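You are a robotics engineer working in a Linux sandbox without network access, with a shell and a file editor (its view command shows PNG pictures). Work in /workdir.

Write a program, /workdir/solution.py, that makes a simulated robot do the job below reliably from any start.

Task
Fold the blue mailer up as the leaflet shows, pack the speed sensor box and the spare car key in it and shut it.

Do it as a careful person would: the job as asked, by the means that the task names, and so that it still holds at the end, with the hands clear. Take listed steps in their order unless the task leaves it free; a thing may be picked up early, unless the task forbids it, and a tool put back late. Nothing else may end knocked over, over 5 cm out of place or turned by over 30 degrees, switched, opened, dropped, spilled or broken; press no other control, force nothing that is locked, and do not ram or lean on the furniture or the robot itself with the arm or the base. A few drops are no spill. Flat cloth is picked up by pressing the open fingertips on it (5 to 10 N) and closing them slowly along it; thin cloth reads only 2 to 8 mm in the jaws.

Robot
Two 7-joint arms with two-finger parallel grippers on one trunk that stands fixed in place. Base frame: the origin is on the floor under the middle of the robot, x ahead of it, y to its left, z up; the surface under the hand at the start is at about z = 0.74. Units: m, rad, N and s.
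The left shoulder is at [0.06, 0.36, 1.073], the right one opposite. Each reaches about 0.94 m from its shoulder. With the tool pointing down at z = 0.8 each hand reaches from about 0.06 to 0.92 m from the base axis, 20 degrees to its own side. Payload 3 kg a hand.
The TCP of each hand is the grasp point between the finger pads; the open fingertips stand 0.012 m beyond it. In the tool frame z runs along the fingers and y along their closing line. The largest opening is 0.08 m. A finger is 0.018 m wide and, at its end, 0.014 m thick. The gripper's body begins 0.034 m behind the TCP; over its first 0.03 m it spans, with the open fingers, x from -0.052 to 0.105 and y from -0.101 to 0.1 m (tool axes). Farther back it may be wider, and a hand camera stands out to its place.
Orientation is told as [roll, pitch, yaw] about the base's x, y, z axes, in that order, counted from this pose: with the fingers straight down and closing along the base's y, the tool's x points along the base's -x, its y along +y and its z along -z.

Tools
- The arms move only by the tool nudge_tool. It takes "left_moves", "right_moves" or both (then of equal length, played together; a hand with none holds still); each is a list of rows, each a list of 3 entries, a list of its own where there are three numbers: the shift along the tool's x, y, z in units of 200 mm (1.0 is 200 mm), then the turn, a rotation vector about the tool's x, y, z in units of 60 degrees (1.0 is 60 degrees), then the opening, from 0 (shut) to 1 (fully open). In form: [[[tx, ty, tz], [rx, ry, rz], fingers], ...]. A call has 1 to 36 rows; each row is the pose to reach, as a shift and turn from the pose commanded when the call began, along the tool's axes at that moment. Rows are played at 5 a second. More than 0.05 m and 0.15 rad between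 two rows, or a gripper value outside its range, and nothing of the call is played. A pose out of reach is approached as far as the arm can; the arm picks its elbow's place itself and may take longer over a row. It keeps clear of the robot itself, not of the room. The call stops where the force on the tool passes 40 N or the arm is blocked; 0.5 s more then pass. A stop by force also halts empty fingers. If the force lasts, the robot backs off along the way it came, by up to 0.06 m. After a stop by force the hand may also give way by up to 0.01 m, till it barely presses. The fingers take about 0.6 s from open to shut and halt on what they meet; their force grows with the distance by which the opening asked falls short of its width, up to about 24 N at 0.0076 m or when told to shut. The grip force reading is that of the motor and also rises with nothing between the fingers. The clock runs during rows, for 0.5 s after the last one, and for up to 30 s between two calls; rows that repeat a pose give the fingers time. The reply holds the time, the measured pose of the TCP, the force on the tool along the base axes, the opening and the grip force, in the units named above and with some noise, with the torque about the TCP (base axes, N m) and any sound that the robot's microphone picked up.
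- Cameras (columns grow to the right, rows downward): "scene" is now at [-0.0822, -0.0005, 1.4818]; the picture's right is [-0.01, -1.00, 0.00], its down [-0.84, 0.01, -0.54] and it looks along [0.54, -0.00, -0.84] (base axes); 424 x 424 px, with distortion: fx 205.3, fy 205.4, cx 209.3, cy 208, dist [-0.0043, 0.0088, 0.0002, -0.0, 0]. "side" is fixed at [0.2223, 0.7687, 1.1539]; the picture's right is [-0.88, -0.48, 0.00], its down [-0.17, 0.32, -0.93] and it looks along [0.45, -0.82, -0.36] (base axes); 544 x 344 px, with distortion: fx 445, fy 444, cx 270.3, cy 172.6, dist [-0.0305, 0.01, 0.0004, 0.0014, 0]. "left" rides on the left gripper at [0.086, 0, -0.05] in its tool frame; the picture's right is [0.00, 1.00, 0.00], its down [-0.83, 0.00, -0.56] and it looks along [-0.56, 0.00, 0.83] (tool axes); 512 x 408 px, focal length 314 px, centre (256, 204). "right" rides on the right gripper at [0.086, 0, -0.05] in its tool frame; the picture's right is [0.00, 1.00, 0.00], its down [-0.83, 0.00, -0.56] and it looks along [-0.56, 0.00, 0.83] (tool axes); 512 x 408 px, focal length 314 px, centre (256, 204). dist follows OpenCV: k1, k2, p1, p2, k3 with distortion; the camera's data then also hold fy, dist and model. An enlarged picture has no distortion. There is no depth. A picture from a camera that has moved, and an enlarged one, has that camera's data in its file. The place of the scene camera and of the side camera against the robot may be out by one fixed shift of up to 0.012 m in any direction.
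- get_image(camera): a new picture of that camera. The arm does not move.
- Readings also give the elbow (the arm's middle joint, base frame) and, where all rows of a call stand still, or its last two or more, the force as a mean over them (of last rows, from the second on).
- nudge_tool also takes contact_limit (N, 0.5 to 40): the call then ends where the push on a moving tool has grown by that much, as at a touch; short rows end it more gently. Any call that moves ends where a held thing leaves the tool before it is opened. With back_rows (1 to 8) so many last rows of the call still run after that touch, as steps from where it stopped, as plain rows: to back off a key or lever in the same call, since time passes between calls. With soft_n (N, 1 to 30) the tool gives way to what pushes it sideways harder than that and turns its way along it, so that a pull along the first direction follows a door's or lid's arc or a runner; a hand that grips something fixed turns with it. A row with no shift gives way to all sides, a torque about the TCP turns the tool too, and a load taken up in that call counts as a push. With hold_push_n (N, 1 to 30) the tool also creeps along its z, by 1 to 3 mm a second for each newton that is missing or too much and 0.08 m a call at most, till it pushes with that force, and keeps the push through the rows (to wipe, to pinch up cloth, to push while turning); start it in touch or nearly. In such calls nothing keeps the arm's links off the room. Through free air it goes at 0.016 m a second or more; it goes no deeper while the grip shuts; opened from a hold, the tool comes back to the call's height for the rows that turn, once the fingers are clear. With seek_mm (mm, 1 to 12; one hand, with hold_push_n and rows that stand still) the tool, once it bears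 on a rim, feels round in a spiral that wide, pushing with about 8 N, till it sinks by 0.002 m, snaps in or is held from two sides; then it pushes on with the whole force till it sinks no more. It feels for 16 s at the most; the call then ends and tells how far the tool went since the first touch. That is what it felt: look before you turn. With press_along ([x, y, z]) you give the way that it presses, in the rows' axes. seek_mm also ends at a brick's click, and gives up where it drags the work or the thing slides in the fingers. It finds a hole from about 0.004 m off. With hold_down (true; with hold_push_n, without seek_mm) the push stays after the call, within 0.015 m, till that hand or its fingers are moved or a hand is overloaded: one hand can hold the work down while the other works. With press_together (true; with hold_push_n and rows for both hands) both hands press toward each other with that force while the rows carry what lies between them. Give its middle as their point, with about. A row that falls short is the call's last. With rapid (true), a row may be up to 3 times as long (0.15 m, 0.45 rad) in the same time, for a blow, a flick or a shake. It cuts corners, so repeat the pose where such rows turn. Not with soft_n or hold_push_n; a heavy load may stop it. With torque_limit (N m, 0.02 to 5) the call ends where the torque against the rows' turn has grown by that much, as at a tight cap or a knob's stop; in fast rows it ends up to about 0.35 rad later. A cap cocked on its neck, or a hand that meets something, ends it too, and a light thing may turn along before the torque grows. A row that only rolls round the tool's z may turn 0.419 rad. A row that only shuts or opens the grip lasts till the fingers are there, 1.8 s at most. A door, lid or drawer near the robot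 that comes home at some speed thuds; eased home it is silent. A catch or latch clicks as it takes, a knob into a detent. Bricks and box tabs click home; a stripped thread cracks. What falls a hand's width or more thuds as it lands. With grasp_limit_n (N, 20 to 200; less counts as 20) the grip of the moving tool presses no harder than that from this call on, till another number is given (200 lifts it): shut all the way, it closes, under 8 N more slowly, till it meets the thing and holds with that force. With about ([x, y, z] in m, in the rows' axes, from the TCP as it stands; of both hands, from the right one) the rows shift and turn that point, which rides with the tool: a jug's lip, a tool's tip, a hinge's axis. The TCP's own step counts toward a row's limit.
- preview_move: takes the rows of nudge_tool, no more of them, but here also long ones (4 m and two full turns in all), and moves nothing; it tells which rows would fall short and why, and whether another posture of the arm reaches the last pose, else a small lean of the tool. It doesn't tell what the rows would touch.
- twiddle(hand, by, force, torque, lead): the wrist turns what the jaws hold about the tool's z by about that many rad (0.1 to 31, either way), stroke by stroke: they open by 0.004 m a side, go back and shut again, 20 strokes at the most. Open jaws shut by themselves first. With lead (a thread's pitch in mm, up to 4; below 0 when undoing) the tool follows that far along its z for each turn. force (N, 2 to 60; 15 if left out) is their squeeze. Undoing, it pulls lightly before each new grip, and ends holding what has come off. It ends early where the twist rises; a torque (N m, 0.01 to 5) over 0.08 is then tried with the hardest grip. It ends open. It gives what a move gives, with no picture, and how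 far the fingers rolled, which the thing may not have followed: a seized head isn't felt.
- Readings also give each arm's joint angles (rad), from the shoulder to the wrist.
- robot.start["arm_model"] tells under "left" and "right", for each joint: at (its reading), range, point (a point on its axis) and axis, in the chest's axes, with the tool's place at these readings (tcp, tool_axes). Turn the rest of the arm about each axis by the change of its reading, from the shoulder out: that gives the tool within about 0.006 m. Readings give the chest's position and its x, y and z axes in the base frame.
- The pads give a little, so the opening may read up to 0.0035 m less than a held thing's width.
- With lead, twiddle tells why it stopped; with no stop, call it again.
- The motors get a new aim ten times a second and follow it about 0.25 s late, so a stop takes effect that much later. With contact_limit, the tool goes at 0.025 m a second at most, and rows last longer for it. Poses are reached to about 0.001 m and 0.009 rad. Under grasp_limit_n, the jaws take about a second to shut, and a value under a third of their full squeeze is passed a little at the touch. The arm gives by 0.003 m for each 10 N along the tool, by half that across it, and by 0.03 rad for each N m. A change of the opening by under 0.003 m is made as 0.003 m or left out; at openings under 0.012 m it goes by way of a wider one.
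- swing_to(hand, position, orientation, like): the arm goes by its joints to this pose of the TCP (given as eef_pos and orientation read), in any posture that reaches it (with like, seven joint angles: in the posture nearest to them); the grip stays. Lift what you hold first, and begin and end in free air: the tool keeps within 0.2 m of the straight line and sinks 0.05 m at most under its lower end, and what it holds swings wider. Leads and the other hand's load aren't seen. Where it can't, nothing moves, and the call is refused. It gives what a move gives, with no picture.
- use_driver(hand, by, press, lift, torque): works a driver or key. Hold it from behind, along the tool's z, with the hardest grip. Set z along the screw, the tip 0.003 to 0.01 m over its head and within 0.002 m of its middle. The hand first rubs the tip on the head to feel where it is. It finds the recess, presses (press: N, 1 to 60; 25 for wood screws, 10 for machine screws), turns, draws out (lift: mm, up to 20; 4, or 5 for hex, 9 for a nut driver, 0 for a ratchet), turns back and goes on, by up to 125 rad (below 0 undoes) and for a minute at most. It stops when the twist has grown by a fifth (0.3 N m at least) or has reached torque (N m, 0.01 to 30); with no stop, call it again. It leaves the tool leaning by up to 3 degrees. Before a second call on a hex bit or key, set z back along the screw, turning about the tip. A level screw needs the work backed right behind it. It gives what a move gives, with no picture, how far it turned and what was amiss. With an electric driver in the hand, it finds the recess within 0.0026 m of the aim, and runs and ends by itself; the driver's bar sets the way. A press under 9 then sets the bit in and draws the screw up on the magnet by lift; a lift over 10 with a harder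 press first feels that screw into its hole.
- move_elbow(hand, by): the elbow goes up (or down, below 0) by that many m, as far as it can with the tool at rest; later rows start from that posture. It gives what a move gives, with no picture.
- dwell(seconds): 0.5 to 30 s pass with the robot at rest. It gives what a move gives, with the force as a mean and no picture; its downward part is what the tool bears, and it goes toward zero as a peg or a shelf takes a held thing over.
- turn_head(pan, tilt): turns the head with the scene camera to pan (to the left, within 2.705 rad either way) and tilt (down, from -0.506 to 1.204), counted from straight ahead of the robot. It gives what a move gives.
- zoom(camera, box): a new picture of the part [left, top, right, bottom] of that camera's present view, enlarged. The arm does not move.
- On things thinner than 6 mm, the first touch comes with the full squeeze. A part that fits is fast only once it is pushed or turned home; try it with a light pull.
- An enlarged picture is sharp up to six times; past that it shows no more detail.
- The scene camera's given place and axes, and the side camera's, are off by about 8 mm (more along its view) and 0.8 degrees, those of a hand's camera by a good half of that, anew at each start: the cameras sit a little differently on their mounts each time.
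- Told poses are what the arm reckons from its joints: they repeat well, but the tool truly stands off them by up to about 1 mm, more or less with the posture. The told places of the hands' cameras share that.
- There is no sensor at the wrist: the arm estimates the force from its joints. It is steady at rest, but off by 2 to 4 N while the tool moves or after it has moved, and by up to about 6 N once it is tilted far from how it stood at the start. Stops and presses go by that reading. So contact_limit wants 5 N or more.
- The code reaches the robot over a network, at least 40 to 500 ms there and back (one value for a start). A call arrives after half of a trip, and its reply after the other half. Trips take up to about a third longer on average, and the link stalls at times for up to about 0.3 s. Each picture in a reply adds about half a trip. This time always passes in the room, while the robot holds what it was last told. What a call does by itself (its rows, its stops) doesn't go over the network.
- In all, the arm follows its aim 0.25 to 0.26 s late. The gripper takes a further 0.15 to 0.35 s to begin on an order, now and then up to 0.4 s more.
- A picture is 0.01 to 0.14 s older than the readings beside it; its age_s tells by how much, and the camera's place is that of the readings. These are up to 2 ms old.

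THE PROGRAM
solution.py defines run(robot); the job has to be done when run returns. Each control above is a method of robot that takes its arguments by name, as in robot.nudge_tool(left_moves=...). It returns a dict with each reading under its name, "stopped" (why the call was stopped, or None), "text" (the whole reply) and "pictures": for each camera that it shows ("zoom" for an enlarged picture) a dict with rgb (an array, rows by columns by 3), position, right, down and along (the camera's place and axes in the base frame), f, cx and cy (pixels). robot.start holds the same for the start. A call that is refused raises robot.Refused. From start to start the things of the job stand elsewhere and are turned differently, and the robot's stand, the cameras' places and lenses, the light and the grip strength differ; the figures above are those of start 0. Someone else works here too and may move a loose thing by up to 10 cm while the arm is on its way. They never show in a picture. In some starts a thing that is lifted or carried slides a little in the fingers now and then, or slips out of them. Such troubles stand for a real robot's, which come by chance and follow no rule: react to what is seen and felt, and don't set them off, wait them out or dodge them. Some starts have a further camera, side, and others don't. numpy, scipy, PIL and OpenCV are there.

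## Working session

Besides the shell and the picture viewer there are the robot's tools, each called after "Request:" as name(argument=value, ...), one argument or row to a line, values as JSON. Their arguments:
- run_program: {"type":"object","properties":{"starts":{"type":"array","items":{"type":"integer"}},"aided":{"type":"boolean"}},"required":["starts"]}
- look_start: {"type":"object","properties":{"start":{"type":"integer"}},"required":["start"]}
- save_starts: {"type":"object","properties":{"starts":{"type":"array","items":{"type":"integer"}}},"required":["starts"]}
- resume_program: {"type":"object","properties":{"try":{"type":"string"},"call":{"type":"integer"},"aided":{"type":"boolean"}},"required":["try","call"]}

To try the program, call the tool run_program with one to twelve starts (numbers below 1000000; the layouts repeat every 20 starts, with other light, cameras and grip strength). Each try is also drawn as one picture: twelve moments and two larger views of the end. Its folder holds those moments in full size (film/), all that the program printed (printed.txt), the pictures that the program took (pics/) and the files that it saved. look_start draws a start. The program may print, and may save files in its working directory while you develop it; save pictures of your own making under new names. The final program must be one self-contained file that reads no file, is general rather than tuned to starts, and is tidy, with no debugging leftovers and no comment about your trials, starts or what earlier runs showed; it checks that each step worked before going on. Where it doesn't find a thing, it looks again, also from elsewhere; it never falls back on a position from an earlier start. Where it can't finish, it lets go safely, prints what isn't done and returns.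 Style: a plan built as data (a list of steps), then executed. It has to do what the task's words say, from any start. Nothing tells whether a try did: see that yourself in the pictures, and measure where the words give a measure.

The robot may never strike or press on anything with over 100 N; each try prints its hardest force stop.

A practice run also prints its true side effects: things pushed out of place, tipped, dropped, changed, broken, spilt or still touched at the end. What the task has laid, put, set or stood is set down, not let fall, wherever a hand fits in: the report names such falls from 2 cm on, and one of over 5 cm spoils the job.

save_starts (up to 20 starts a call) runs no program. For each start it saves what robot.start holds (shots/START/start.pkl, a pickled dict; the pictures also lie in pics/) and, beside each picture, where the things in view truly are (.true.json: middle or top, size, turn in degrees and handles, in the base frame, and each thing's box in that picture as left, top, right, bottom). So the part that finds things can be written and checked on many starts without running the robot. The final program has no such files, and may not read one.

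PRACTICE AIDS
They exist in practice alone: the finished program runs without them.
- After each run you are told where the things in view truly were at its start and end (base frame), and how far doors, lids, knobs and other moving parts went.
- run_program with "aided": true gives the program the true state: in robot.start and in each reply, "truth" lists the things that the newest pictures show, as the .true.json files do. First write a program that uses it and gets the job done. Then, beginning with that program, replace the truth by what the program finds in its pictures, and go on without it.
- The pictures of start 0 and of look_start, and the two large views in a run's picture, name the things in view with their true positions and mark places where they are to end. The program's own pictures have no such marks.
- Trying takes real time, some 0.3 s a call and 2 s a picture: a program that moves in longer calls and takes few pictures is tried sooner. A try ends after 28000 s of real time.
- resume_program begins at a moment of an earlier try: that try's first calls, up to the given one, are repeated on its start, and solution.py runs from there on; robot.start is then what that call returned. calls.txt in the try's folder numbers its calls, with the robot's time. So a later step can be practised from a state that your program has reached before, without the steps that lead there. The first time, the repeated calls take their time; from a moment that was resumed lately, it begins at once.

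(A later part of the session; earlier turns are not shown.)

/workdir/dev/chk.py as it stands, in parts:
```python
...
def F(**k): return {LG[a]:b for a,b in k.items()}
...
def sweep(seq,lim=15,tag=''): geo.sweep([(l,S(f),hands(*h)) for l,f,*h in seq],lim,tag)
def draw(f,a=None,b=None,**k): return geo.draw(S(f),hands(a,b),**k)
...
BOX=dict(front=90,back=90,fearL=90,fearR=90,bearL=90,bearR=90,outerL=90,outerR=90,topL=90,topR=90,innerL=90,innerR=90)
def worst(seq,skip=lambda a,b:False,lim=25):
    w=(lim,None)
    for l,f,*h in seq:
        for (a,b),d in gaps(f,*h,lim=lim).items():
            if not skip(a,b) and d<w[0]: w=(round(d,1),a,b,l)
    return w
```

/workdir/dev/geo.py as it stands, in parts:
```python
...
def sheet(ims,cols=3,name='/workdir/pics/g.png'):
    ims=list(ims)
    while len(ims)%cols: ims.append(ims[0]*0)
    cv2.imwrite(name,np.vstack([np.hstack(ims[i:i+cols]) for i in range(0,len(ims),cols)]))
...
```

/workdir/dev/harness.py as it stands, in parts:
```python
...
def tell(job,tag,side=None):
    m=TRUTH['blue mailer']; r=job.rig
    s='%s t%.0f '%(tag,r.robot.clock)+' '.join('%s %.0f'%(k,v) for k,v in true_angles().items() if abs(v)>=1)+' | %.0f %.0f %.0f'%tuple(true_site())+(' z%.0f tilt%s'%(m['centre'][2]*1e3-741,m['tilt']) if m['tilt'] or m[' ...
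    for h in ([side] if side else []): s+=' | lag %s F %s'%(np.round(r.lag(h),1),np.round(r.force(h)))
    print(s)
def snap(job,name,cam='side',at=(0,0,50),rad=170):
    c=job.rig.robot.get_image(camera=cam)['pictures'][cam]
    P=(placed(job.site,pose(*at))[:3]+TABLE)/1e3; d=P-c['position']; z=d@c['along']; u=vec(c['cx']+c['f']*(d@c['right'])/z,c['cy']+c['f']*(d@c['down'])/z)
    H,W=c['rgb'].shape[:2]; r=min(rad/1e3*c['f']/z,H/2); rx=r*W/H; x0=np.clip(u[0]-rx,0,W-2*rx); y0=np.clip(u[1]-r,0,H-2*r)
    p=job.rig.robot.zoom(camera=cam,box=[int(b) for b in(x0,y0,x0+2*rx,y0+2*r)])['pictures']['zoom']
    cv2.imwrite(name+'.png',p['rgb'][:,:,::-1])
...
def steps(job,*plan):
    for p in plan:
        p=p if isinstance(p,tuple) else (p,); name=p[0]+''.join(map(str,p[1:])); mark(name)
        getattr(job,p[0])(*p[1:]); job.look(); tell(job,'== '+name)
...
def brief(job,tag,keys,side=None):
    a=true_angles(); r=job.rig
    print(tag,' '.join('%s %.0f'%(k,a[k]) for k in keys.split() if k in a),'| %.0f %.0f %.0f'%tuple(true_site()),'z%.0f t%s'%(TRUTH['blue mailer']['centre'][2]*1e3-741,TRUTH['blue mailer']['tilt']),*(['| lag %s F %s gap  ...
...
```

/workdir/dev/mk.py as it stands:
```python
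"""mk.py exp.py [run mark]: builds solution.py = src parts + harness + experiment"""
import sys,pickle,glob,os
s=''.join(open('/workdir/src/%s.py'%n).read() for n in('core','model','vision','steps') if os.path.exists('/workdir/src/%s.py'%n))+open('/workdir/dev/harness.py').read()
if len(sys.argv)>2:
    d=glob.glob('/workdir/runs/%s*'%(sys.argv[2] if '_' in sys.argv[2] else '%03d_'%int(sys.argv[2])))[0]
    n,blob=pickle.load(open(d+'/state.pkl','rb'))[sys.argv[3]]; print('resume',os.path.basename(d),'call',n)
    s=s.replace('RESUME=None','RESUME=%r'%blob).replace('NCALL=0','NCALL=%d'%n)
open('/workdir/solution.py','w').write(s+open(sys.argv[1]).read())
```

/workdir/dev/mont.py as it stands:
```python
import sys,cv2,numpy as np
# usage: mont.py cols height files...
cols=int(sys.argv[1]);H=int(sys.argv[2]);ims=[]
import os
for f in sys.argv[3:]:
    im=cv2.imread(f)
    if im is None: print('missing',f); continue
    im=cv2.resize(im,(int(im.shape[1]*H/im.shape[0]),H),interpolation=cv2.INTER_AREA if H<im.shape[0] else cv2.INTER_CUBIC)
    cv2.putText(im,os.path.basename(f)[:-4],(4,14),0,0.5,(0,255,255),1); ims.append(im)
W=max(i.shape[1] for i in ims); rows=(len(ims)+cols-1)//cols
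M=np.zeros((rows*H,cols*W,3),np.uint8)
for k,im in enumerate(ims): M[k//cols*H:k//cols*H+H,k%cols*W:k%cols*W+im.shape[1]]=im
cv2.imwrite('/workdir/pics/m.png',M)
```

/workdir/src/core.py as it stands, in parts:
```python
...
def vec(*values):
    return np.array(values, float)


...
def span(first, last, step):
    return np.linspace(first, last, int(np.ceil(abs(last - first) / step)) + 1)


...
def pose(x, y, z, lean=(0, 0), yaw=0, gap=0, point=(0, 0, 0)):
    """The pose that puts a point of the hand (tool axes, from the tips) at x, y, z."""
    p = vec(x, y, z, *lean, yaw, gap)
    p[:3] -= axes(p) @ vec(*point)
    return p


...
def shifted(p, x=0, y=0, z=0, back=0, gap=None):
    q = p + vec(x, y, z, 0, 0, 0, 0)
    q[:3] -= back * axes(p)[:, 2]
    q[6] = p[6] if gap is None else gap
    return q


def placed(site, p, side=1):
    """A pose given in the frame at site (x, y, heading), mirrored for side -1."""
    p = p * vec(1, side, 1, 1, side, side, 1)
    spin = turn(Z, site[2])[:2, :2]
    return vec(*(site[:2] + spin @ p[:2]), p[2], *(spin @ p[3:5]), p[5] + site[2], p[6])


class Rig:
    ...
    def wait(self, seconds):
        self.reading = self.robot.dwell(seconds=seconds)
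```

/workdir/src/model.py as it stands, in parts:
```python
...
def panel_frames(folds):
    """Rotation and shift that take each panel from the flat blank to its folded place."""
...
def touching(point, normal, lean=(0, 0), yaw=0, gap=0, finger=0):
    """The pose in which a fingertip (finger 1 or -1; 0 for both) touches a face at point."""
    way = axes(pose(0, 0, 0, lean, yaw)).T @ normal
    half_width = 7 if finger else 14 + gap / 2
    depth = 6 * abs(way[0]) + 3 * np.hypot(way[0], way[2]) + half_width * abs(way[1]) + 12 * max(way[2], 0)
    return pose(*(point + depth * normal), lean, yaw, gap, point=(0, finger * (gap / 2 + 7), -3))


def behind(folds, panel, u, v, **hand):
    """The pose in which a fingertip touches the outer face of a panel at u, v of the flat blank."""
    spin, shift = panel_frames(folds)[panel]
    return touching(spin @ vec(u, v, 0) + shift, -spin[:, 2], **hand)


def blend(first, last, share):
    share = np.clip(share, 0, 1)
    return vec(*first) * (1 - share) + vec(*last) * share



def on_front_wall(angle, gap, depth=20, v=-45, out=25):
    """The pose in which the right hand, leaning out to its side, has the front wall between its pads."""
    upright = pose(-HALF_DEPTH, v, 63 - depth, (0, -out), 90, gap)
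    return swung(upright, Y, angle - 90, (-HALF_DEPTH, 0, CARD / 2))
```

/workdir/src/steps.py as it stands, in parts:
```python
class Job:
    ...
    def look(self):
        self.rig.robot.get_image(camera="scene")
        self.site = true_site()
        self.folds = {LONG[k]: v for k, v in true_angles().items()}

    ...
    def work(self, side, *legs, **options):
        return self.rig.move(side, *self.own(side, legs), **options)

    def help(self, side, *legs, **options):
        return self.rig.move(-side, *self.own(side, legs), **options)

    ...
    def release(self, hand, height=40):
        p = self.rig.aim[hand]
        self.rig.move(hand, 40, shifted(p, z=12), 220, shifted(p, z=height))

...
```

```bash
cd /workdir && cat > /tmp/s4.py <<'E'
exec(open('/workdir/dev/chk.py').read())
import time, itertools
def mir(p): return placed(vec(0,0,0),p,-1)
def top(ly=20,gap=30,u=-24): return touching(vec(u,91,64.5),Z,lean=(0,ly),yaw=-90,gap=gap)
pin=pose(-20,85,42,lean=(-35,0),gap=9.5)
for n,h in(('top',top()),('pinch',pin),('pinch open',shifted(pin,gap=34))):
    sweep([(L,F(**BOX,wingR=90,lid=L,flap=50),None,mir(h)) for L in (0,10)],12,n)
skip=lambda a,b:(a[:5]=='a:tip' and b=='wingL') or (a[0]=='b' and b[0]!='a')
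t=time.time()
for a in (-20,20,60,100,130,162):
    res=[]
    for lx,ly,yaw in itertools.product((-60,-45,-30,-10,10),(30,45,60),(-75,-50,-25,0,25)):
        if np.hypot(lx,ly)>76: continue
        p=behind(F(**BOX,wingL=a),'left wing',165,115,lean=(lx,ly),yaw=yaw)
        w=worst([(a,F(**BOX,wingL=a,wingR=90,flap=55),p,mir(top()))],skip,20)
        res.append((w[0],lx,ly,yaw,w[1:3]))
    res.sort(key=lambda r:-r[0]); print(a,*res[:12],sep='\n   ')
print(time.time()-t)
E
python3 /tmp/s4.py
```

```text
top b:block/wingR -3@10; b:tip+/front 5@0; b:tip+/fearR 7@0; b:tip-/wingR 8@10; b:fin-/wingR 9@10; b:block/flap 11@10
pinch b:block/wingR -2@10; b:fin+/front 2@0; b:tip+/fearR 3@0; b:tip-/fearR 4@0; b:fin+/fearR 9@0; b:fin-/fearR 10@0; b:palm/front 10@0; b:palm/outerR 11@0
pinch open b:block/wingR -2@10; b:fin+/front 2@0; b:palm/front 10@0; b:palm/outerR 11@0
-20
   (np.float64(1.5), 10, 45, 0, ('a:fin+', 'wingL'))
   (np.float64(1.3), 10, 60, 0, ('a:fin+', 'wingL'))
   (np.float64(1.2), 10, 30, 0, ('a:fin+', 'wingL'))
   (np.float64(-0.4), 10, 60, 25, ('a:fin+', 'wingL'))
   (np.float64(-0.8), 10, 45, 25, ('a:fin+', 'wingL'))
   (np.float64(-1.4), 10, 30, -25, ('a:fin-', 'wingL'))
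   (np.float64(-1.5), 10, 30, 25, ('a:fin+', 'wingL'))
   (np.float64(-2.1), 10, 45, -25, ('a:fin-', 'wingL'))
   (np.float64(-2.4), -10, 30, 0, ('a:fin+', 'wingL'))
   (np.float64(-2.5), 10, 60, -75, ('a:fin-', 'wingL'))
   (np.float64(-2.9), -10, 60, 25, ('a:fin+', 'wingL'))
   (np.float64(-3.0), -10, 45, 0, ('a:fin-', 'wingL'))
20
   (np.float64(9.4), 10, 60, 25, ('a:fin+', 'wingL'))
   (np.float64(8.2), 10, 60, -75, ('a:fin-', 'wingL'))
   (np.float64(7.6), 10, 45, 25, ('a:fin+', 'wingL'))
   (np.float64(7.4), 10, 60, -50, ('a:fin-', 'wingL'))
   (np.float64(6.5), 10, 60, 0, ('a:fin-', 'wingL'))
   (np.float64(6.3), 10, 60, -25, ('a:fin-', 'wingL'))
   (np.float64(5.8), 10, 30, 25, ('a:fin+', 'wingL'))
   (np.float64(5.8), 10, 45, 0, ('a:fin-', 'wingL'))
   (np.float64(5.7), 10, 45, -50, ('a:fin-', 'wingL'))
   (np.float64(5.6), 10, 45, -75, ('a:fin-', 'wingL'))
   (np.float64(5.5), 10, 45, -25, ('a:fin-', 'wingL'))
   (np.float64(4.8), 10, 30, 0, ('a:fin-', 'wingL'))
60
   (np.float64(13.9), 10, 60, -50, ('a:fin-', 'wingL'))
   (np.float64(13.5), 10, 60, -25, ('a:fin-', 'wingL'))
   (np.float64(13.4), 10, 60, -75, ('a:fin-', 'wingL'))
   (np.float64(13.2), 10, 60, 0, ('a:fin-', 'wingL'))
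   (np.float64(13.1), 10, 60, 25, ('a:fin-', 'wingL'))
   (np.float64(11.8), -10, 60, -25, ('a:fin-', 'wingL'))
   (np.float64(11.4), -10, 60, -50, ('a:fin-', 'wingL'))
   (np.float64(11.3), 10, 45, -25, ('a:fin-', 'wingL'))
   (np.float64(11.2), 10, 45, -50, ('a:fin-', 'wingL'))
   (np.float64(10.9), -10, 60, -75, ('a:fin-', 'wingL'))
   (np.float64(10.8), 10, 45, -75, ('a:fin-', 'wingL'))
   (np.float64(10.8), 10, 45, 0, ('a:fin-', 'wingL'))
100
   (np.float64(15.9), -45, 60, -75, ('a:fin-', 'wingL'))
   (np.float64(15.6), -45, 60, 0, ('a:fin-', 'wingL'))
   (np.float64(15.3), -30, 60, 0, ('a:fin-', 'wingL'))
   (np.float64(15.2), -30, 60, -75, ('a:fin-', 'wingL'))
   (np.float64(15.0), -45, 60, -25, ('a:fin-', 'wingL'))
   (np.float64(14.9), -30, 60, -25, ('a:fin-', 'wingL'))
   (np.float64(14.8), -45, 60, -50, ('a:fin-', 'wingL'))
   (np.float64(14.8), -10, 60, 0, ('a:fin-', 'wingL'))
   (np.float64(14.7), -10, 60, 25, ('a:fin-', 'wingL'))
   (np.float64(14.6), -30, 60, 25, ('a:fin-', 'wingL'))
   (np.float64(14.5), -30, 60, -50, ('a:fin-', 'wingL'))
   (np.float64(14.4), -10, 60, -25, ('a:fin-', 'wingL'))
130
   (np.float64(16.4), -60, 45, 25, ('a:fin-', 'wingL'))
   (np.float64(16.3), -60, 45, -50, ('a:fin-', 'wingL'))
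   (np.float64(16.3), -45, 60, 0, ('a:fin-', 'wingL'))
   (np.float64(16.2), -45, 60, -75, ('a:fin+', 'wingL'))
   (np.float64(14.9), -60, 30, 25, ('a:fin-', 'wingL'))
   (np.float64(14.8), -45, 45, 0, ('a:fin-', 'wingL'))
   (np.float64(14.6), -30, 60, -25, ('a:fin-', 'wingL'))
   (np.float64(14.5), -60, 30, -50, ('a:block', 'flap'))
   (np.float64(14.3), -30, 60, -75, ('a:block', 'flap'))
   (np.float64(14.1), -60, 30, 0, ('a:fin-', 'wingL'))
   (np.float64(13.7), -45, 60, -50, ('a:cam', 'outerL'))
   (np.float64(13.7), -30, 60, -50, ('a:block', 'flap'))
162
   (np.float64(8.5), -45, 60, 0, ('a:cam', 'front'))
   (np.float64(8.3), -45, 60, -75, ('a:tip+', 'lid'))
   (np.float64(6.4), -45, 45, -75, ('a:block', 'flap'))
   (np.float64(6.2), -60, 30, -50, ('a:block', 'flap'))
   (np.float64(4.0), -60, 30, 25, ('a:palm', 'flap'))
   (np.float64(3.9), -60, 45, -50, ('a:cam', 'outerL'))
   (np.float64(3.7), -60, 45, 25, ('a:palm', 'outerL'))
   (np.float64(2.2), -45, 45, 0, ('a:block', 'flap'))
   (np.float64(1.1), -45, 60, -50, ('a:cam', 'outerL'))
   (np.float64(0.4), -60, 30, -75, ('a:palm', 'front'))
   (np.float64(0.3), -30, 60, -25, ('a:cam', 'outerL'))
   (np.float64(0.2), -60, 45, -75, ('a:palm', 'front'))
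2.7685434818267822
```

```bash
cd /workdir && sed -n 1,124p dev/lib0.py | grep -n "class Kin" -A48; cat > /tmp/s5.py <<'E'
exec(open('/workdir/dev/chk.py').read())
import sys
from scipy.optimize import differential_evolution
def mir(p): return placed(vec(0,0,0),p,-1)
def top(ly=20,gap=30,u=-24): return touching(vec(u,91,64.5),Z,lean=(0,ly),yaw=-90,gap=gap)
skip=lambda a,b:(a[:5]=='a:tip' and b=='wingL')
def stroke(x,a):
    lx,ly,yaw,u,v=blend(x[:5],x[5:],(a-30)/130)
    return behind(F(**BOX,wingL=a),'left wing',u,v,lean=(lx,ly),yaw=yaw)
def f(x):
    w=min(worst([(a,F(**BOX,wingL=a,wingR=90,flap=55),stroke(x,a))],skip,12)[0]+(4 if a<10 else 0) for a in(0,40,80,120,145,162))
    return -w+0.05*max(0,np.hypot(*x[5:7])-50)+0.05*max(0,np.hypot(*x[:2])-50)+0.01*abs(x[2]-x[7])
Y0=float(sys.argv[1])
r=differential_evolution(f,[(-5,25),(20,65),(Y0-35,Y0+35),(155,165),(113,118),(-65,-20),(15,65),(Y0-35,Y0+35),(150,175),(112,118)],popsize=6,maxiter=60,seed=1,polish=False)
print(np.round(r.x),r.fun)
sweep([(a,F(**BOX,wingL=a,wingR=90,flap=55),stroke(r.x,a),mir(top())) for a in range(2,163,10)],15)
E
python3 /tmp/s5.py 0 & python3 /tmp/s5.py -65; wait
```

```text
84:class Kin:
85-    def __init__(s,start,h):
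86-        m=start['arm_model'][h]; C=np.array(start['chest axes']).T; o=A(*start['chest position'])
87-        s.q0=A(*m['at']); s.lim=np.array(m['range']); s.pt=np.array(m['point'])@C.T+o
88-        s.ax=np.array(m['axis'])@C.T; s.ax/=np.linalg.norm(s.ax,axis=1)[:,None]
89-        s.p=C@A(*m['tcp'])+o; s.R=Rot.from_matrix(C@np.array(m['tool_axes']).T).as_matrix()
90-        s.K=[skew(a) for a in s.ax]
91-    def fk(s,q):
92-        R=np.eye(3); t=np.zeros(3); P=[];W=[]
93-        for i in range(7):
94-            P.append(R@s.pt[i]+t); W.append(R@s.ax[i]); d=q[i]-s.q0[i]; K=s.K[i]
95-            Ri=np.eye(3)+np.sin(d)*K+(1-np.cos(d))*K@K
96-            t=t+R@(s.pt[i]-Ri@s.pt[i]); R=R@Ri
97-        return R@s.p+t,R@s.R,np.array(P),np.array(W)
98-    def ik(s,p,R,q,it=60,margin=0.05):
99-        q=np.array(q,float); lo=s.lim[:,0]+margin; hi=s.lim[:,1]-margin
100-        for _ in range(it):
101-            pp,RR,P,W=s.fk(q); e=np.r_[p-pp,0.3*rv(R@RR.T)]
102-            if np.linalg.norm(e)<1e-4: break
103-            J=np.vstack([np.cross(W,pp-P).T,0.3*W.T])
104-            for _ in range(3):
105-                dq=J.T@np.linalg.solve(J@J.T+1e-4*np.eye(6),e)
106-                bad=((q<=lo)&(dq<0))|((q>=hi)&(dq>0))
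107-                if not bad.any(): break
108-                J[:,bad]=0
109-            q=np.clip(q+dq*min(1,0.3/max(1e-9,abs(dq).max())),lo,hi)
110-        return q,np.linalg.norm(e)
111-def frame(b):
112-    m=b.T['blue mailer']; return A(m['centre'][0],m['centre'][1],0.74),rot(Z,m['yaw']+90)
113-def ang(b,*names): return [b.T[n]['now'] if n in b.T else None for n in names]
114-def short(b,h,tag,*names):
115-    p,R=b.meas(h); print(tag,'err',np.round((p-b.cmd[h][0])*1e3,1),'F',np.round(b.force(h),1),ang(b,*names))
116-
117-def run(robot):
118-    b=Bot(robot)
119-    try: test(b,robot)
120-    except Halt:
121-        for h in b.cmd: b.st(h,'HALT')
122-        b.pic('side','halt_side'); b.pic('scene','halt_scene'); b.angles()
123-    finally:
124-        b.keep(); pickle.dump(b.log,open('state.pkl','wb'))
[ 22.  45.  -4. 158. 113. -35.  64.  -6. 165. 118.] -8.351750977399343
 a:tip-/wingL 0@92; a:tip+/wingL 0@2; b:tip+/front 5@2; a:fin+/wingL 6@2; a:fin-/wingL 6@2; b:tip+/fearR 7@2; b:block/wingR 8@2; a:palm/flap 9@112; a:tip+/lid 10@162; b:fin-/wingR 11@2; b:tip-/wingR 12@2; b:palm/wingR 12@2; a:cam/front 12@162; a:block/flap 14@162; b:palm/lid 14@2; a:tip-/lid 15@162
[ 24.  46. -80. 157. 116. -36.  57. -72. 150. 118.] -9.85467003179202
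 a:tip-/wingL 0@22; a:tip+/wingL 0@162; b:tip+/front 5@2; b:tip+/fearR 7@2; a:fin-/wingL 7@2; b:block/wingR 8@2; a:block/flap 10@132; b:fin-/wingR 11@2; a:tip+/lid 11@162; a:fin+/wingL 12@162; b:tip-/wingR 12@2; b:palm/wingR 12@2; b:palm/lid 14@2; a:palm/wingL 14@162; a:palm/lid 15@162
```

```bash
cd /workdir && cat > /tmp/s6.py <<'E'
exec(open('/workdir/dev/chk.py').read())
def st(L,ph): return F(**BOX,wingL=92,wingR=92,lid=L,flap=ph)
def tip(L,ph):
    s,t=panel_frames(st(L,ph))['flap']; return s@vec(266,0,0)+t
def vee(L,ph,r,gap=None):
    f=st(L,ph); hand=dict(lean=(np.interp(L+ph,(100,170),(0,-18)),0),yaw=-90)
    spin,shift=panel_frames(f)['lid']
    def slack(g): return (behind(f,'flap',212+r,0,gap=g,finger=-1,**hand)-behind(f,'lid',170,0,gap=g,finger=1,**hand))[:3]@-spin[:,2]
    g=80*(1-slack(0))/(slack(80)-slack(0))
    return behind(f,'flap',212+r,0,gap=gap or g,finger=-1,**hand)
path=[(0,35,45,70),(0,50,45,70),(15,62,45,70),(30,78,44,65),(42,95,40,None),(50,108,35,None),(55,113,32,None),(60,113,31,None),(66,111,30,None)]
for L,ph,r,g in path:
    p=vee(L,ph,r,g); print(L,ph,np.round(p,1),'tip',np.round(tip(L,ph)[[0,2]],1),end=' '); sweep([(0,st(L,ph),p)],10)
def down(L,gap=70): return behind(st(L,100),'lid',172,0,lean=(np.interp(L,(66,90),(-18,0)),0),yaw=-90,gap=gap,finger=1)
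for L,ph in((66,105),(75,98),(85,92),(90,90)): print(L,np.round(down(L),1),end=' '); sweep([(0,st(L,ph),down(L))],10)
sheet([draw(st(L,ph),vee(L,ph,r,g),az=-90,el=5,c=(0,0,130),scale=1.0) for L,ph,r,g in path[1:9:2]],2)
E
python3 /tmp/s6.py
```

```text
0 35 [ 75.   0. 201.   0.   0. -90.  70.] tip [ 21.8 207.1]  a:tip-/flap 0@0
0 50 [ 64.4   0.  194.3   0.    0.  -90.   70. ] tip [ 11.1 197.9]  a:tip-/flap 0@0
15 62 [ 25.1   0.  171.6   0.    0.  -90.   70. ] tip [-26.7 172.2]  a:tip-/flap -0@0
30 78 [ -2.7   0.  139.4  -2.1   0.  -90.   65. ] tip [-50.3 133.3]  a:tip-/flap 0@0
42 95 [-18.6   0.  114.6  -9.5   0.  -90.   46. ] tip [-53.3  97.8]  a:tip-/flap -0@0; a:tip+/lid 1@0
50 108 [-18.5   0.  101.5 -14.9   0.  -90.   42.2] tip [-46.7  76.8]  a:tip-/flap -0@0; a:tip+/lid 1@0
55 113 [-19.3   0.   95.2 -17.5   0.  -90.   40.1] tip [-43.1  66.8]  a:tip-/flap -0@0; a:tip+/lid 1@0
60 113 [-20.2   0.   88.2 -18.    0.  -90.   42.3] tip [-43.2  58.6]  a:tip-/flap 0@0; a:tip+/lid 1@0
66 111 [-20.7   0.   79.7 -18.    0.  -90.   46.8] tip [-44.2  48.8]  a:tip-/flap 0@0; a:tip+/lid 1@0; a:tip-/front 6@0
66 [-38.9  -0.   78.3 -18.    0.  -90.   70. ]  a:tip+/lid 0@0
75 [-45.2  -0.   73.4 -11.2   0.  -90.   70. ]  a:tip+/lid 0@0
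85 [-49.5  -0.   67.   -3.8   0.  -90.   70. ]  a:tip+/lid 0@0
90 [-50.5  -0.   63.5   0.    0.  -90.   70. ]  a:tip+/lid 0@0
```

```bash
cd /workdir && cat >> src/steps.py <<'E'

    def fold_wing(self, side):
        def stroke(angle):
            lx, ly, yaw = blend((24, 46, -80), (-36, 57, -72), (angle - 30) / 130)
            return behind({"back": 90, "left wing": angle}, "left wing", 157, 116, lean=(lx, ly), yaw=yaw)
        self.work(side, pose(40, 240, 150, lean=(15, 40), yaw=-80), shifted(stroke(-20), x=8, y=60), shifted(stroke(-20), x=8),
                  60, *map(stroke, span(-10, 60, 10)))
        self.look(); brief(self, 'w60', 'lid flap wingL wingR', side)
        self.work(side, 60, *map(stroke, span(60, 163, 10)))
        self.look(); brief(self, 'w163', 'lid flap wingL wingR', side)
        self.rig.wait(5)
        self.work(side, 100, *map(stroke, span(163, 70, 12)), 220, shifted(stroke(70), y=70))

    def fold_flap(self, side):
        def stroke(angle):
            return behind({"back": 90, "flap": angle}, "flap", 254, 45, lean=(20, 30), yaw=-90)
        self.work(side, shifted(stroke(-20), x=10, y=130, z=10), shifted(stroke(-20), x=10), 60, *map(stroke, span(-10, 100, 10)))
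        self.look(); brief(self, 'f100', 'lid flap wingL wingR', side)
        self.rig.wait(5)
        self.work(side, 100, *map(stroke, span(100, 35, 12)), 220, shifted(stroke(35), y=120, z=10))

    def hold_wall(self, side):
        hold = touching(vec(-24, -91, 64.5), Z, lean=(0, -20), yaw=90, gap=30)
        self.help(side, shifted(hold, x=-20, y=-70, z=90))
        self.hold(side, hold, 18)

    def shut(self, side):
        def tuck(lid, flap, reach, gap=None):
            folds = {"back": 90, "lid": lid, "flap": flap}
            hand = dict(lean=(np.interp(lid + flap, (100, 170), (0, -18)), 0), yaw=-90)
            def on_flap(gap):
                return behind(folds, "flap", 212 + reach, 0, gap=gap, finger=-1, **hand)
            def slack(gap):
                return (behind(folds, "lid", 170, 0, gap=gap, finger=1, **hand) - on_flap(gap))[:3] @ panel_frames(folds)["lid"][0][:, 2]
            return on_flap(gap or 80 * (1 - slack(0)) / (slack(80) - slack(0)))
        def on_lid(lid, u=172):
            return behind({"back": 90, "lid": lid}, "lid", u, 0, lean=(np.interp(lid, (66, 90), (-18, 0)), 0), yaw=-90, gap=70, finger=1)
        K = 'lid flap wingL wingR'
        self.work(side, pose(40, 160, 260, yaw=-90, gap=70), shifted(tuck(0, 30, 45, 70), z=30), 80, tuck(0, 30, 45, 70))
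        for p in ((0, 50, 45, 70), (15, 62, 45, 70), (30, 78, 44, 65), (42, 95, 40), (50, 108, 35), (55, 113, 32), (60, 113, 31), (66, 111, 30)):
            self.work(side, 40, tuck(*p))
            self.look(); brief(self, str(p[:2]), K, side)
        snap(self, 'a')
        for lid in (66, 75, 85, 90):
            self.work(side, 30, on_lid(lid))
            self.look(); brief(self, str(lid), K, side)
        self.work(side, 7.5, shifted(on_lid(90), z=-4))
        self.look(); brief(self, 'press', K, side)
        self.work(side, 40, shifted(on_lid(90), z=15), 220, shifted(on_lid(90), z=90), pose(0, 220, 200, yaw=-45, gap=70))
        self.look(); brief(self, 'free', K, side)
E
cat > dev/x12.py <<'E'
def test(job):
    rig=job.rig; job.look()
    steps(job,('fold_wing',1),('fold_flap',1),('drop_front',1),('hold_wall',-1),('fold_wing',-1))
    job.release(1,60); job.work(1,pose(-20,240,200,yaw=-45)); job.look()
    steps(job,('shut',-1))
    rig.wait(10); job.look(); tell(job,'10 s')
    snap(job,'b'); snap(job,'c','scene')
E
python3 dev/mk.py dev/x12.py 43 end
```

```text
resume 043_start17 call 133
```

Request:
resume_program(
  try="043_start17",
  call=133,
  aided=true,
)

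```text
start 17: the program ran to its end; ended at 370 s after 25 calls; force stops 1, the hardest at 45 N; side effects: pp mailer lid is still touched; pp mailer flap is still touched; pp mailer right dust is still touched; pp mailer left dust is still touched; pp mailer left roll is still touched; picture: runs/045_start17/film.png
truly, at the start (base frame, m): blue mailer middle [0.588, 0.063, 0.741], turned -89.0 degrees; speed sensor box middle [0.503, 0.408, 0.75], turned 7.0 degrees; blue mailer inside top [0.592, 0.063, 0.743], turned -89.0 degrees; spare car key middle [0.597, -0.227, 0.748], turned -106.0 degrees; blue mailer right inner wall middle [0.59, -0.123, 0.741], turned to -0.0 degrees (shut 90.0, open 0.0); blue mailer right wall top middle [0.589, -0.09, 0.741], turned to -0.0 degrees (shut 90.0, open 0.0); blue mailer right outer wall middle [0.589, -0.056, 0.741], turned to -0.0 degrees (shut 90.0, open 0.0); blue mailer right front ear middle [0.508, -0.046, 0.741], turned to -0.0 degrees (shut 90.0, open 0.0); blue mailer right back ear middle [0.669, -0.044, 0.741], turned to 0.0 degrees (shut 90.0, open 0.0); blue mailer left inner wall middle [0.585, 0.248, 0.741], turned to -0.0 degrees (shut 90.0, open 0.0); blue mailer front wall middle [0.506, 0.062, 0.741], turned to 0.0 degrees (shut 90.0, open 0.0); blue mailer left wall top middle [0.586, 0.215, 0.741], turned to -0.0 degrees (shut 90.0, open 0.0); blue mailer right lid wing middle [0.751, -0.035, 0.741], turned to 0.0 degrees (shut 90.0, open 0.0); blue mailer back wall middle [0.67, 0.064, 0.741], turned to -0.0 degrees (shut 90.0, open 0.0); blue mailer left outer wall middle [0.586, 0.182, 0.741], turned to -0.0 degrees (shut 90.0, open 0.0); blue mailer left front ear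 middle [0.506, 0.169, 0.741], turned to -0.0 degrees (shut 90.0, open 0.0)
truly, at the end (base frame, m): blue mailer middle [0.55, 0.013, 0.741], turned -105.0 degrees; speed sensor box middle [0.503, 0.408, 0.75], turned 7.0 degrees; blue mailer inside top [0.554, 0.012, 0.743], turned -105.0 degrees; spare car key middle [0.625, -0.239, 0.748], turned -132.0 degrees; blue mailer right lid wing middle [0.543, -0.083, 0.843], turned to 37.1 degrees (shut 90.0, open 0.0); blue mailer left wall top middle [0.572, 0.095, 0.802], turned to 94.1 degrees (shut 90.0, open 0.0); blue mailer left lid wing middle [0.581, 0.088, 0.84], turned to 80.6 degrees (shut 90.0, open 0.0); blue mailer left outer wall middle [0.573, 0.098, 0.772], turned to 90.2 degrees (shut 90.0, open 0.0); blue mailer left inner wall middle [0.571, 0.091, 0.772], turned to 85.2 degrees (shut 90.0, open 0.0); blue mailer right wall top middle [0.528, -0.069, 0.803], turned to 85.6 degrees (shut 90.0, open 0.0); blue mailer left back ear middle [0.599, 0.088, 0.77], turned to 89.7 degrees (shut 90.0, open 0.0); blue mailer lid middle [0.58, 0.005, 0.848], turned to 22.0 degrees (shut 90.0, open 0.0); blue mailer right outer wall middle [0.528, -0.073, 0.772], turned to 89.6 degrees (shut 90.0, open 0.0); blue mailer front wall middle [0.5, 0.026, 0.772], turned to 89.8 degrees (shut 90.0, open 0.0); blue mailer tuck flap middle [0.54, 0.016, 0.91], turned to 30.6 degrees (shut 90.0, open 0.0); blue mailer back wall middle [0.599, 0.0, 0.772], turned to 91.2 degrees (shut 90.0, open 0.0)
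truly, parts that move: blue mailer right inner wall turns from 90 (shut) to 0 (open) degrees: -0 at the start, -0 to 98.6 on the way, 93.7 at the end; blue mailer right wall top turns from 90 (shut) to 0 (open) degrees: -0 at the start, -0 to 85.6 on the way, 85.6 at the end; blue mailer right outer wall turns from 90 (shut) to 0 (open) degrees: -0 at the start, -0 to 89.6 on the way, 89.6 at the end; blue mailer right front ear turns from 90 (shut) to 0 (open) degrees: -0 at the start, -0 to 89.7 on the way, 89.7 at the end; blue mailer right back ear turns from 90 (shut) to 0 (open) degrees: 0 at the start, 0 to 0 on the way, 0 at the end; blue mailer left inner wall turns from 90 (shut) to 0 (open) degrees: -0 at the start, -0 to 94.5 on the way, 85.2 at the end; blue mailer front wall turns from 90 (shut) to 0 (open) degrees: 0 at the start, 0 to 90.1 on the way, 89.8 at the end; blue mailer left wall top turns from 90 (shut) to 0 (open) degrees: -0 at the start, -0 to 94.1 on the way, 94.1 at the end
w60 lid 2 flap 1 wingL 58 wingR -1 | 572 5 0 z1 t0 | lag [0.3 0.1 0.4] F [-1.  1.  1.] gap 0.0
w163 lid -3 flap 1 wingL 149 wingR -1 | 574 4 -2 z1 t0 | lag [-0.2 -0.2  0.6] F [-1. -1. -1.] gap 0.0
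== fold_wing1 t336 front 90 back 89 lid -2 fearL 89 bearL 89 wingL 88 outerL 90 topL 85 innerL 94 fearR 90 bearR 90 wingR -1 outerR 90 topR 81 innerR 99 | 573 4 -1
f100 lid 8 flap 66 wingL 88 wingR -1 | 572 5 2 z1 t0 | lag [3.9 1.7 9.2] F [ 5.  3. 21.] gap 0.0
== fold_flap1 t350 front 90 back 90 lid 2 flap 38 fearL 89 bearL 89 wingL 88 outerL 90 topL 85 innerL 94 fearR 90 bearR 90 wingR -1 outerR 90 topR 81 innerR 99 | 573 4 -1
== drop_front1 t354 front 90 back 90 flap 36 fearL 89 bearL 89 wingL 88 outerL 90 topL 85 innerL 94 fearR 90 bearR 90 wingR -1 outerR 90 topR 81 innerR 99 | 575 2 3
== hold_wall-1 t359 front 90 back 90 flap 36 fearL 89 bearL 89 wingL 88 outerL 90 topL 85 innerL 94 fearR 90 bearR 90 wingR -1 outerR 90 topR 81 innerR 99 | 575 2 3
w60 lid 2 flap 36 wingL 88 wingR 2 | 557 -7 -9 z1 t0 | lag [0.5 2.  2.8] F [ 2. -2. -2.] gap 0.0
HALT stopped in row 15 (right hand): the force on the tool passed its limit at 45 N (the readings are from after the stop); the commanded pose is now the measured one
halt t369 front 90 back 91 lid 22 flap 31 fearL 89 bearL 89 wingL 80 outerL 90 topL 94 innerL 85 fearR 90 bearR 90 wingR 36 outerR 90 topR 86 innerR 99 | 550 13 -15 | lag [ 1.3 11.6  5.7] F [-0.  1.  2.]
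halt t369 front 90 back 91 lid 22 flap 31 fearL 89 bearL 89 wingL 80 outerL 90 topL 94 innerL 85 fearR 90 bearR 90 wingR 36 outerR 90 topR 86 innerR 99 | 550 13 -15 | lag [0. 0. 0.] F [-1. -5.  3.]
marks {'fold_wing1': 134, 'fold_flap1': 141, 'drop_front1': 146, 'hold_wall-1': 148, 'fold_wing-1': 151, 'end': 158}
```

```bash
cd /workdir && ls runs/045_start17/film runs/045_start17/pics; cat runs/045_start17/calls.txt | tail -28 | cut -c1-200; python3 dev/mont.py 2 420 runs/045_start17/halt_side.png runs/045_start17/halt_scene.png
```

```text
runs/045_start17/film:
00_316s.png
01_317s.png
02_324s.png
03_327s.png
04_336s.png
05_341s.png
06_350s.png
07_354s.png
08_359s.png
09_365s.png
10_369s.png
11_370s.png

runs/045_start17/pics:
177_zoom.json
177_zoom.png
178_scene.json
178_scene.png
180_scene.json
180_scene.png
182_scene.json
182_scene.png
185_scene.json
185_scene.png
187_scene.json
187_scene.png
190_scene.json
190_scene.png
192_scene.json
192_scene.png
195_scene.json
195_scene.png
197_scene.json
197_scene.png
199_scene.json
199_scene.png
200_zoom.json
200_zoom.png
201_side.json
201_side.png
202_zoom.json
202_zoom.png
131 315.8 s zoom
132 316.1 s get_image
133 316.4 s zoom
134 316.7 s get_image
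135 323.4 s nudge_tool
136 323.6 s get_image
137 326.9 s nudge_tool
138 327.1 s get_image
139 332.9 s dwell
140 335.9 s nudge_tool
141 336.1 s get_image
142 341.2 s nudge_tool
143 341.4 s get_image
144 347.2 s dwell
145 349.9 s nudge_tool
146 350.1 s get_image
147 354.1 s nudge_tool
148 354.4 s get_image
149 355.9 s nudge_tool
150 359.1 s nudge_tool
151 359.3 s get_image
152 364.9 s nudge_tool
153 365.1 s get_image
154 368.9 s nudge_tool
155 369.1 s get_image
156 369.4 s zoom
157 369.8 s get_image
158 370.1 s zoom
```

View /workdir/pics/m.png

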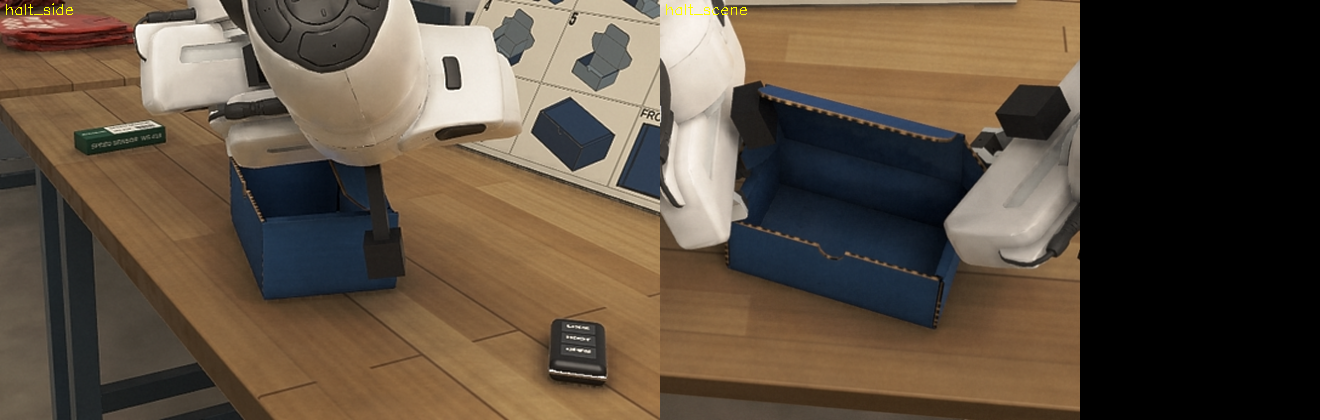

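View /workdir/runs/045_start17/film.png

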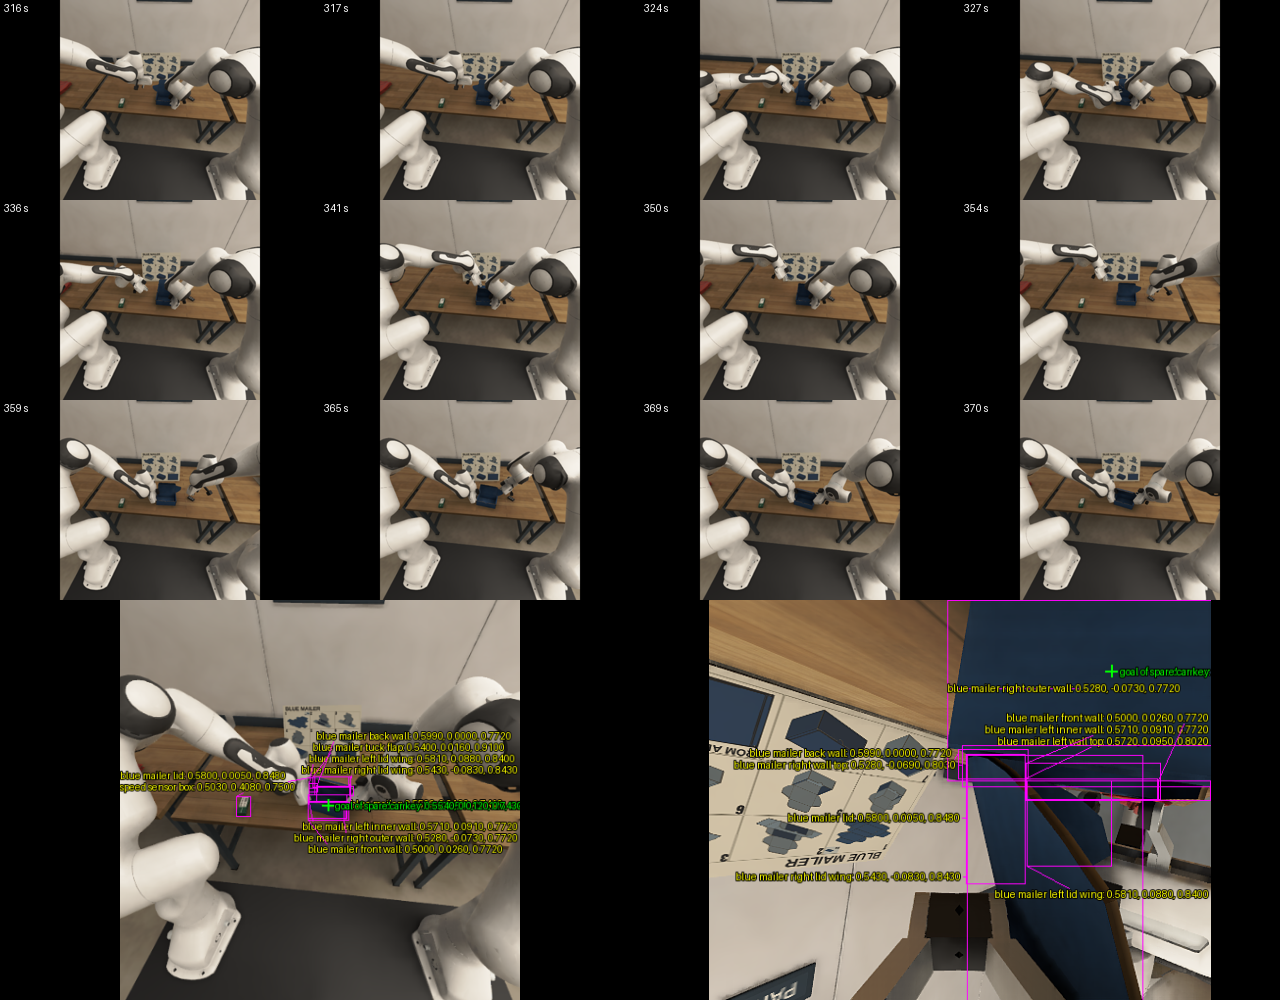

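```bash
cd /workdir
cat > /tmp/s5.py <<'E'
exec(open('/workdir/dev/chk.py').read())
import sys
from scipy.optimize import differential_evolution
def mir(p): return placed(vec(0,0,0),p,-1)
pin=mir(pose(-18,85,44,lean=(-33,0),gap=9.5)); front=on_front_wall(90,3)
sweep([(L,F(**BOX,wingR=92,lid=L,flap=f),None,pin) for L in (0,8) for f in (0,95)],15,'pin')
skip=lambda a,b:(a[:5]=='a:tip' and b=='wingL') or (a[0]=='b' and b[0]!='a')
def stroke(x,a):
    lx,ly,u,v=blend(x[:4],x[4:],(a-30)/130)
    return behind(F(**BOX,wingL=a),'left wing',u,v,lean=(lx,ly))
def f(x):
    w=min(worst([(a,F(**BOX,wingL=a,wingR=90),stroke(x,a),pin)],skip,12)[0]+(5 if a<10 else 0) for a in(0,40,80,120,145,162))
    return -w+0.03*max(0,np.hypot(*x[4:6])-50)+0.03*max(0,np.hypot(*x[:2])-50)
r=differential_evolution(f,[(-5,25),(20,65),(160,175),(113,118),(-65,-20),(15,65),(160,178),(114,118)],popsize=6,maxiter=40,seed=1,polish=False)
print(np.round(r.x),r.fun)
sweep([(a,F(**BOX,wingL=a,wingR=90),stroke(r.x,a),pin) for a in range(2,163,10)],15)
sweep([(a,F(**BOX,wingL=a),stroke(r.x,a),front) for a in range(2,163,10)],15)
for lean,yaw,v in(((20,30),-90,45),((20,30),0,45),((20,15),0,20),((25,0),0,0)):
  sweep([(a,F(**BOX,wingL=92,wingR=92,lid=7,flap=a),behind(F(**BOX,lid=7,flap=a),'flap',254,v,lean=lean,yaw=yaw),pin) for a in range(0,111,10)],15,str((lean,yaw)))
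E
python3 /tmp/s5.py
```

```text
pin b:block/wingR -5@8; b:tip+/fearR 3@0; b:tip-/fearR 4@0; b:fin+/front 6@0; b:fin+/fearR 9@0; b:fin-/fearR 10@0; b:block/flap 10@8; b:palm/front 12@0; b:palm/outerR 13@0; b:palm/topR 13@0; b:fin-/front 14@0; b:palm/fearR 15@0; b:tip+/front 15@0; b:tip-/front 15@0; b:palm/innerR 15@0
[ 23.  51. 175. 117. -43.  25. 178. 118.] -11.818839211134485
 a:tip-/wingL 0@92; a:tip+/wingL 0@2; b:tip+/fearR 3@2; b:block/wingR 3@2; b:tip-/fearR 4@2; b:fin+/front 6@2; a:fin+/wingL 7@2; a:fin-/wingL 8@12; a:palm/flap 9@62; b:fin+/fearR 9@2; b:fin-/fearR 10@2; a:tip+/lid 12@162; a:palm/b:btn 12@162; b:palm/front 12@2; b:palm/outerR 13@2; b:palm/topR 13@2; b:fin-/front 14@2; a:tip-/lid 14@162; a:block/flap 14@162; b:palm/fearR 15@2; b:tip+/front 15@2; b:tip-/front 15@2; b:palm/innerR 15@2
 b:cable/wingR -2@2; b:palm/wingR -0@2; b:palm/lid -0@2; b:tip+/front -0@2; b:tip-/front 0@2; a:tip-/wingL 0@92; a:tip+/wingL 0@2; b:cable/lid 1@2; b:palm/flap 4@2; b:fin+/front 6@2; b:fin-/front 6@2; a:fin+/wingL 7@2; a:fin-/wingL 8@12; a:palm/flap 9@62; b:cable/flap 11@2; a:tip+/lid 12@162; a:tip-/lid 14@162; a:block/flap 14@162; b:palm/topR 15@2
((20, 30), -90) b:block/wingR -4@0; a:tip-/flap 0@0; a:tip+/flap 0@110; b:tip+/fearR 3@0; b:tip-/fearR 4@0; b:fin+/front 6@0; a:fin-/flap 7@0; a:fin+/flap 9@110; b:fin+/fearR 9@0; b:block/flap 9@110; b:fin-/fearR 10@0; a:palm/flap 11@110; a:palm/lid 11@110; a:fin+/lid 12@110; b:palm/front 12@0; b:palm/outerR 13@0; b:palm/topR 13@0; b:fin-/front 14@0; b:palm/fearR 15@0; b:tip+/front 15@0; b:tip-/front 15@0; b:palm/innerR 15@0
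((20, 30), 0) b:block/wingR -4@0; a:tip+/flap 0@60; a:tip-/flap 2@0; b:tip+/fearR 3@0; b:tip-/fearR 4@0; b:fin+/front 6@0; a:fin+/flap 6@0; b:fin+/fearR 9@0; b:block/flap 9@110; a:fin-/flap 9@0; b:fin-/fearR 10@0; b:palm/front 12@0; b:palm/outerR 13@0; b:palm/topR 13@0; a:block/lid 14@110; b:fin-/front 14@0; b:palm/fearR 15@0; b:tip+/front 15@0; b:tip-/front 15@0; b:palm/innerR 15@0
((20, 15), 0) b:block/wingR -4@0; a:tip+/flap 0@60; a:tip-/flap 1@0; b:tip+/fearR 3@0; b:tip-/fearR 4@0; b:fin+/front 6@0; a:fin+/flap 7@0; b:fin+/fearR 9@0; b:block/flap 9@110; a:fin-/flap 9@0; b:fin-/fearR 10@0; b:palm/front 12@0; b:palm/outerR 13@0; b:palm/topR 13@0; b:fin-/front 14@0; b:palm/fearR 15@0; b:tip+/front 15@0; b:tip-/front 15@0; b:palm/innerR 15@0
((25, 0), 0) b:block/wingR -4@0; a:tip+/flap 0@60; a:tip-/flap 0@60; b:tip+/fearR 3@0; b:tip-/fearR 4@0; b:fin+/front 6@0; a:fin+/flap 9@0; a:fin-/flap 9@0; b:fin+/fearR 9@0; b:block/flap 9@110; b:fin-/fearR 10@0; b:palm/front 12@0; b:palm/outerR 13@0; b:palm/topR 13@0; b:fin-/front 14@0; b:palm/fearR 15@0; b:tip+/front 15@0; b:tip-/front 15@0; b:palm/innerR 15@0
```

```bash
cd /workdir && python3 - <<'E'
import re
s=open('src/steps.py').read()
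a=s.index('    def fold_wing(self, side):'); b=s.index('    def shut(self, side):')
s=s[:a]+'''    def fold_wing(self, side):
        def stroke(angle):
            lx, ly, u = blend((23, 51, 172), (-43, 25, 176), (angle - 30) / 130)
            return behind({"back": 90, "left wing": angle}, "left wing", u, 117, lean=(lx, ly))
        self.work(side, pose(40, 240, 150, lean=(15, 40)), shifted(stroke(-20), x=8, y=60), shifted(stroke(-20), x=8),
                  60, *map(stroke, span(-10, 60, 10)))
        self.look(); brief(self, 'w60', 'lid flap wingL wingR', side)
        self.work(side, 60, *map(stroke, span(60, 168, 10)))
        self.look(); brief(self, 'w168', 'lid flap wingL wingR', side)
        self.rig.wait(5)
        self.work(side, 100, *map(stroke, span(168, 70, 12)), 220, shifted(stroke(70), y=70))

    def fold_flap(self, side):
        def stroke(angle):
            return behind({"back": 90, "lid": 5, "flap": angle}, "flap", 254, 30, lean=(20, 20))
        self.work(side, shifted(stroke(-25), x=10, y=150, z=10), shifted(stroke(-25), x=10), 60, *map(stroke, span(-15, 105, 10)))
        self.look(); brief(self, 'f105', 'lid flap wingL wingR', side)
        self.rig.wait(5)
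        self.work(side, 100, *map(stroke, span(105, 40, 12)), 220, shifted(stroke(40), z=30), shifted(stroke(40), y=120, z=30))

    def take_side(self, side):
        grip = pose(-18, -85, 44, lean=(-33, 0), gap=36)
        self.help(side, shifted(grip, y=-70, back=110), shifted(grip, back=60), 100, grip, shifted(grip, gap=0),
                  7.5, shifted(grip, z=-2, gap=0))

    def drop_side(self, side):
        grip = pose(-18, -85, 44, lean=(-33, 0), gap=36)
        self.help(side, shifted(grip, gap=0), grip, 120, shifted(grip, back=60), 220, pose(-60, -240, 190))

'''+s[b:]
open('src/steps.py','w').write(s)
E
cat > dev/x12.py <<'E'
def test(job):
    rig=job.rig; job.look()
    steps(job,('fold_wing',1),('drop_front',1),('take_side',-1),('fold_wing',-1),('fold_flap',-1),('drop_side',-1))
    steps(job,('shut',-1))
    rig.wait(10); job.look(); tell(job,'10 s')
    snap(job,'b'); snap(job,'c','scene')
E
python3 dev/mk.py dev/x12.py 43 end
```

```text
resume 043_start17 call 133
```

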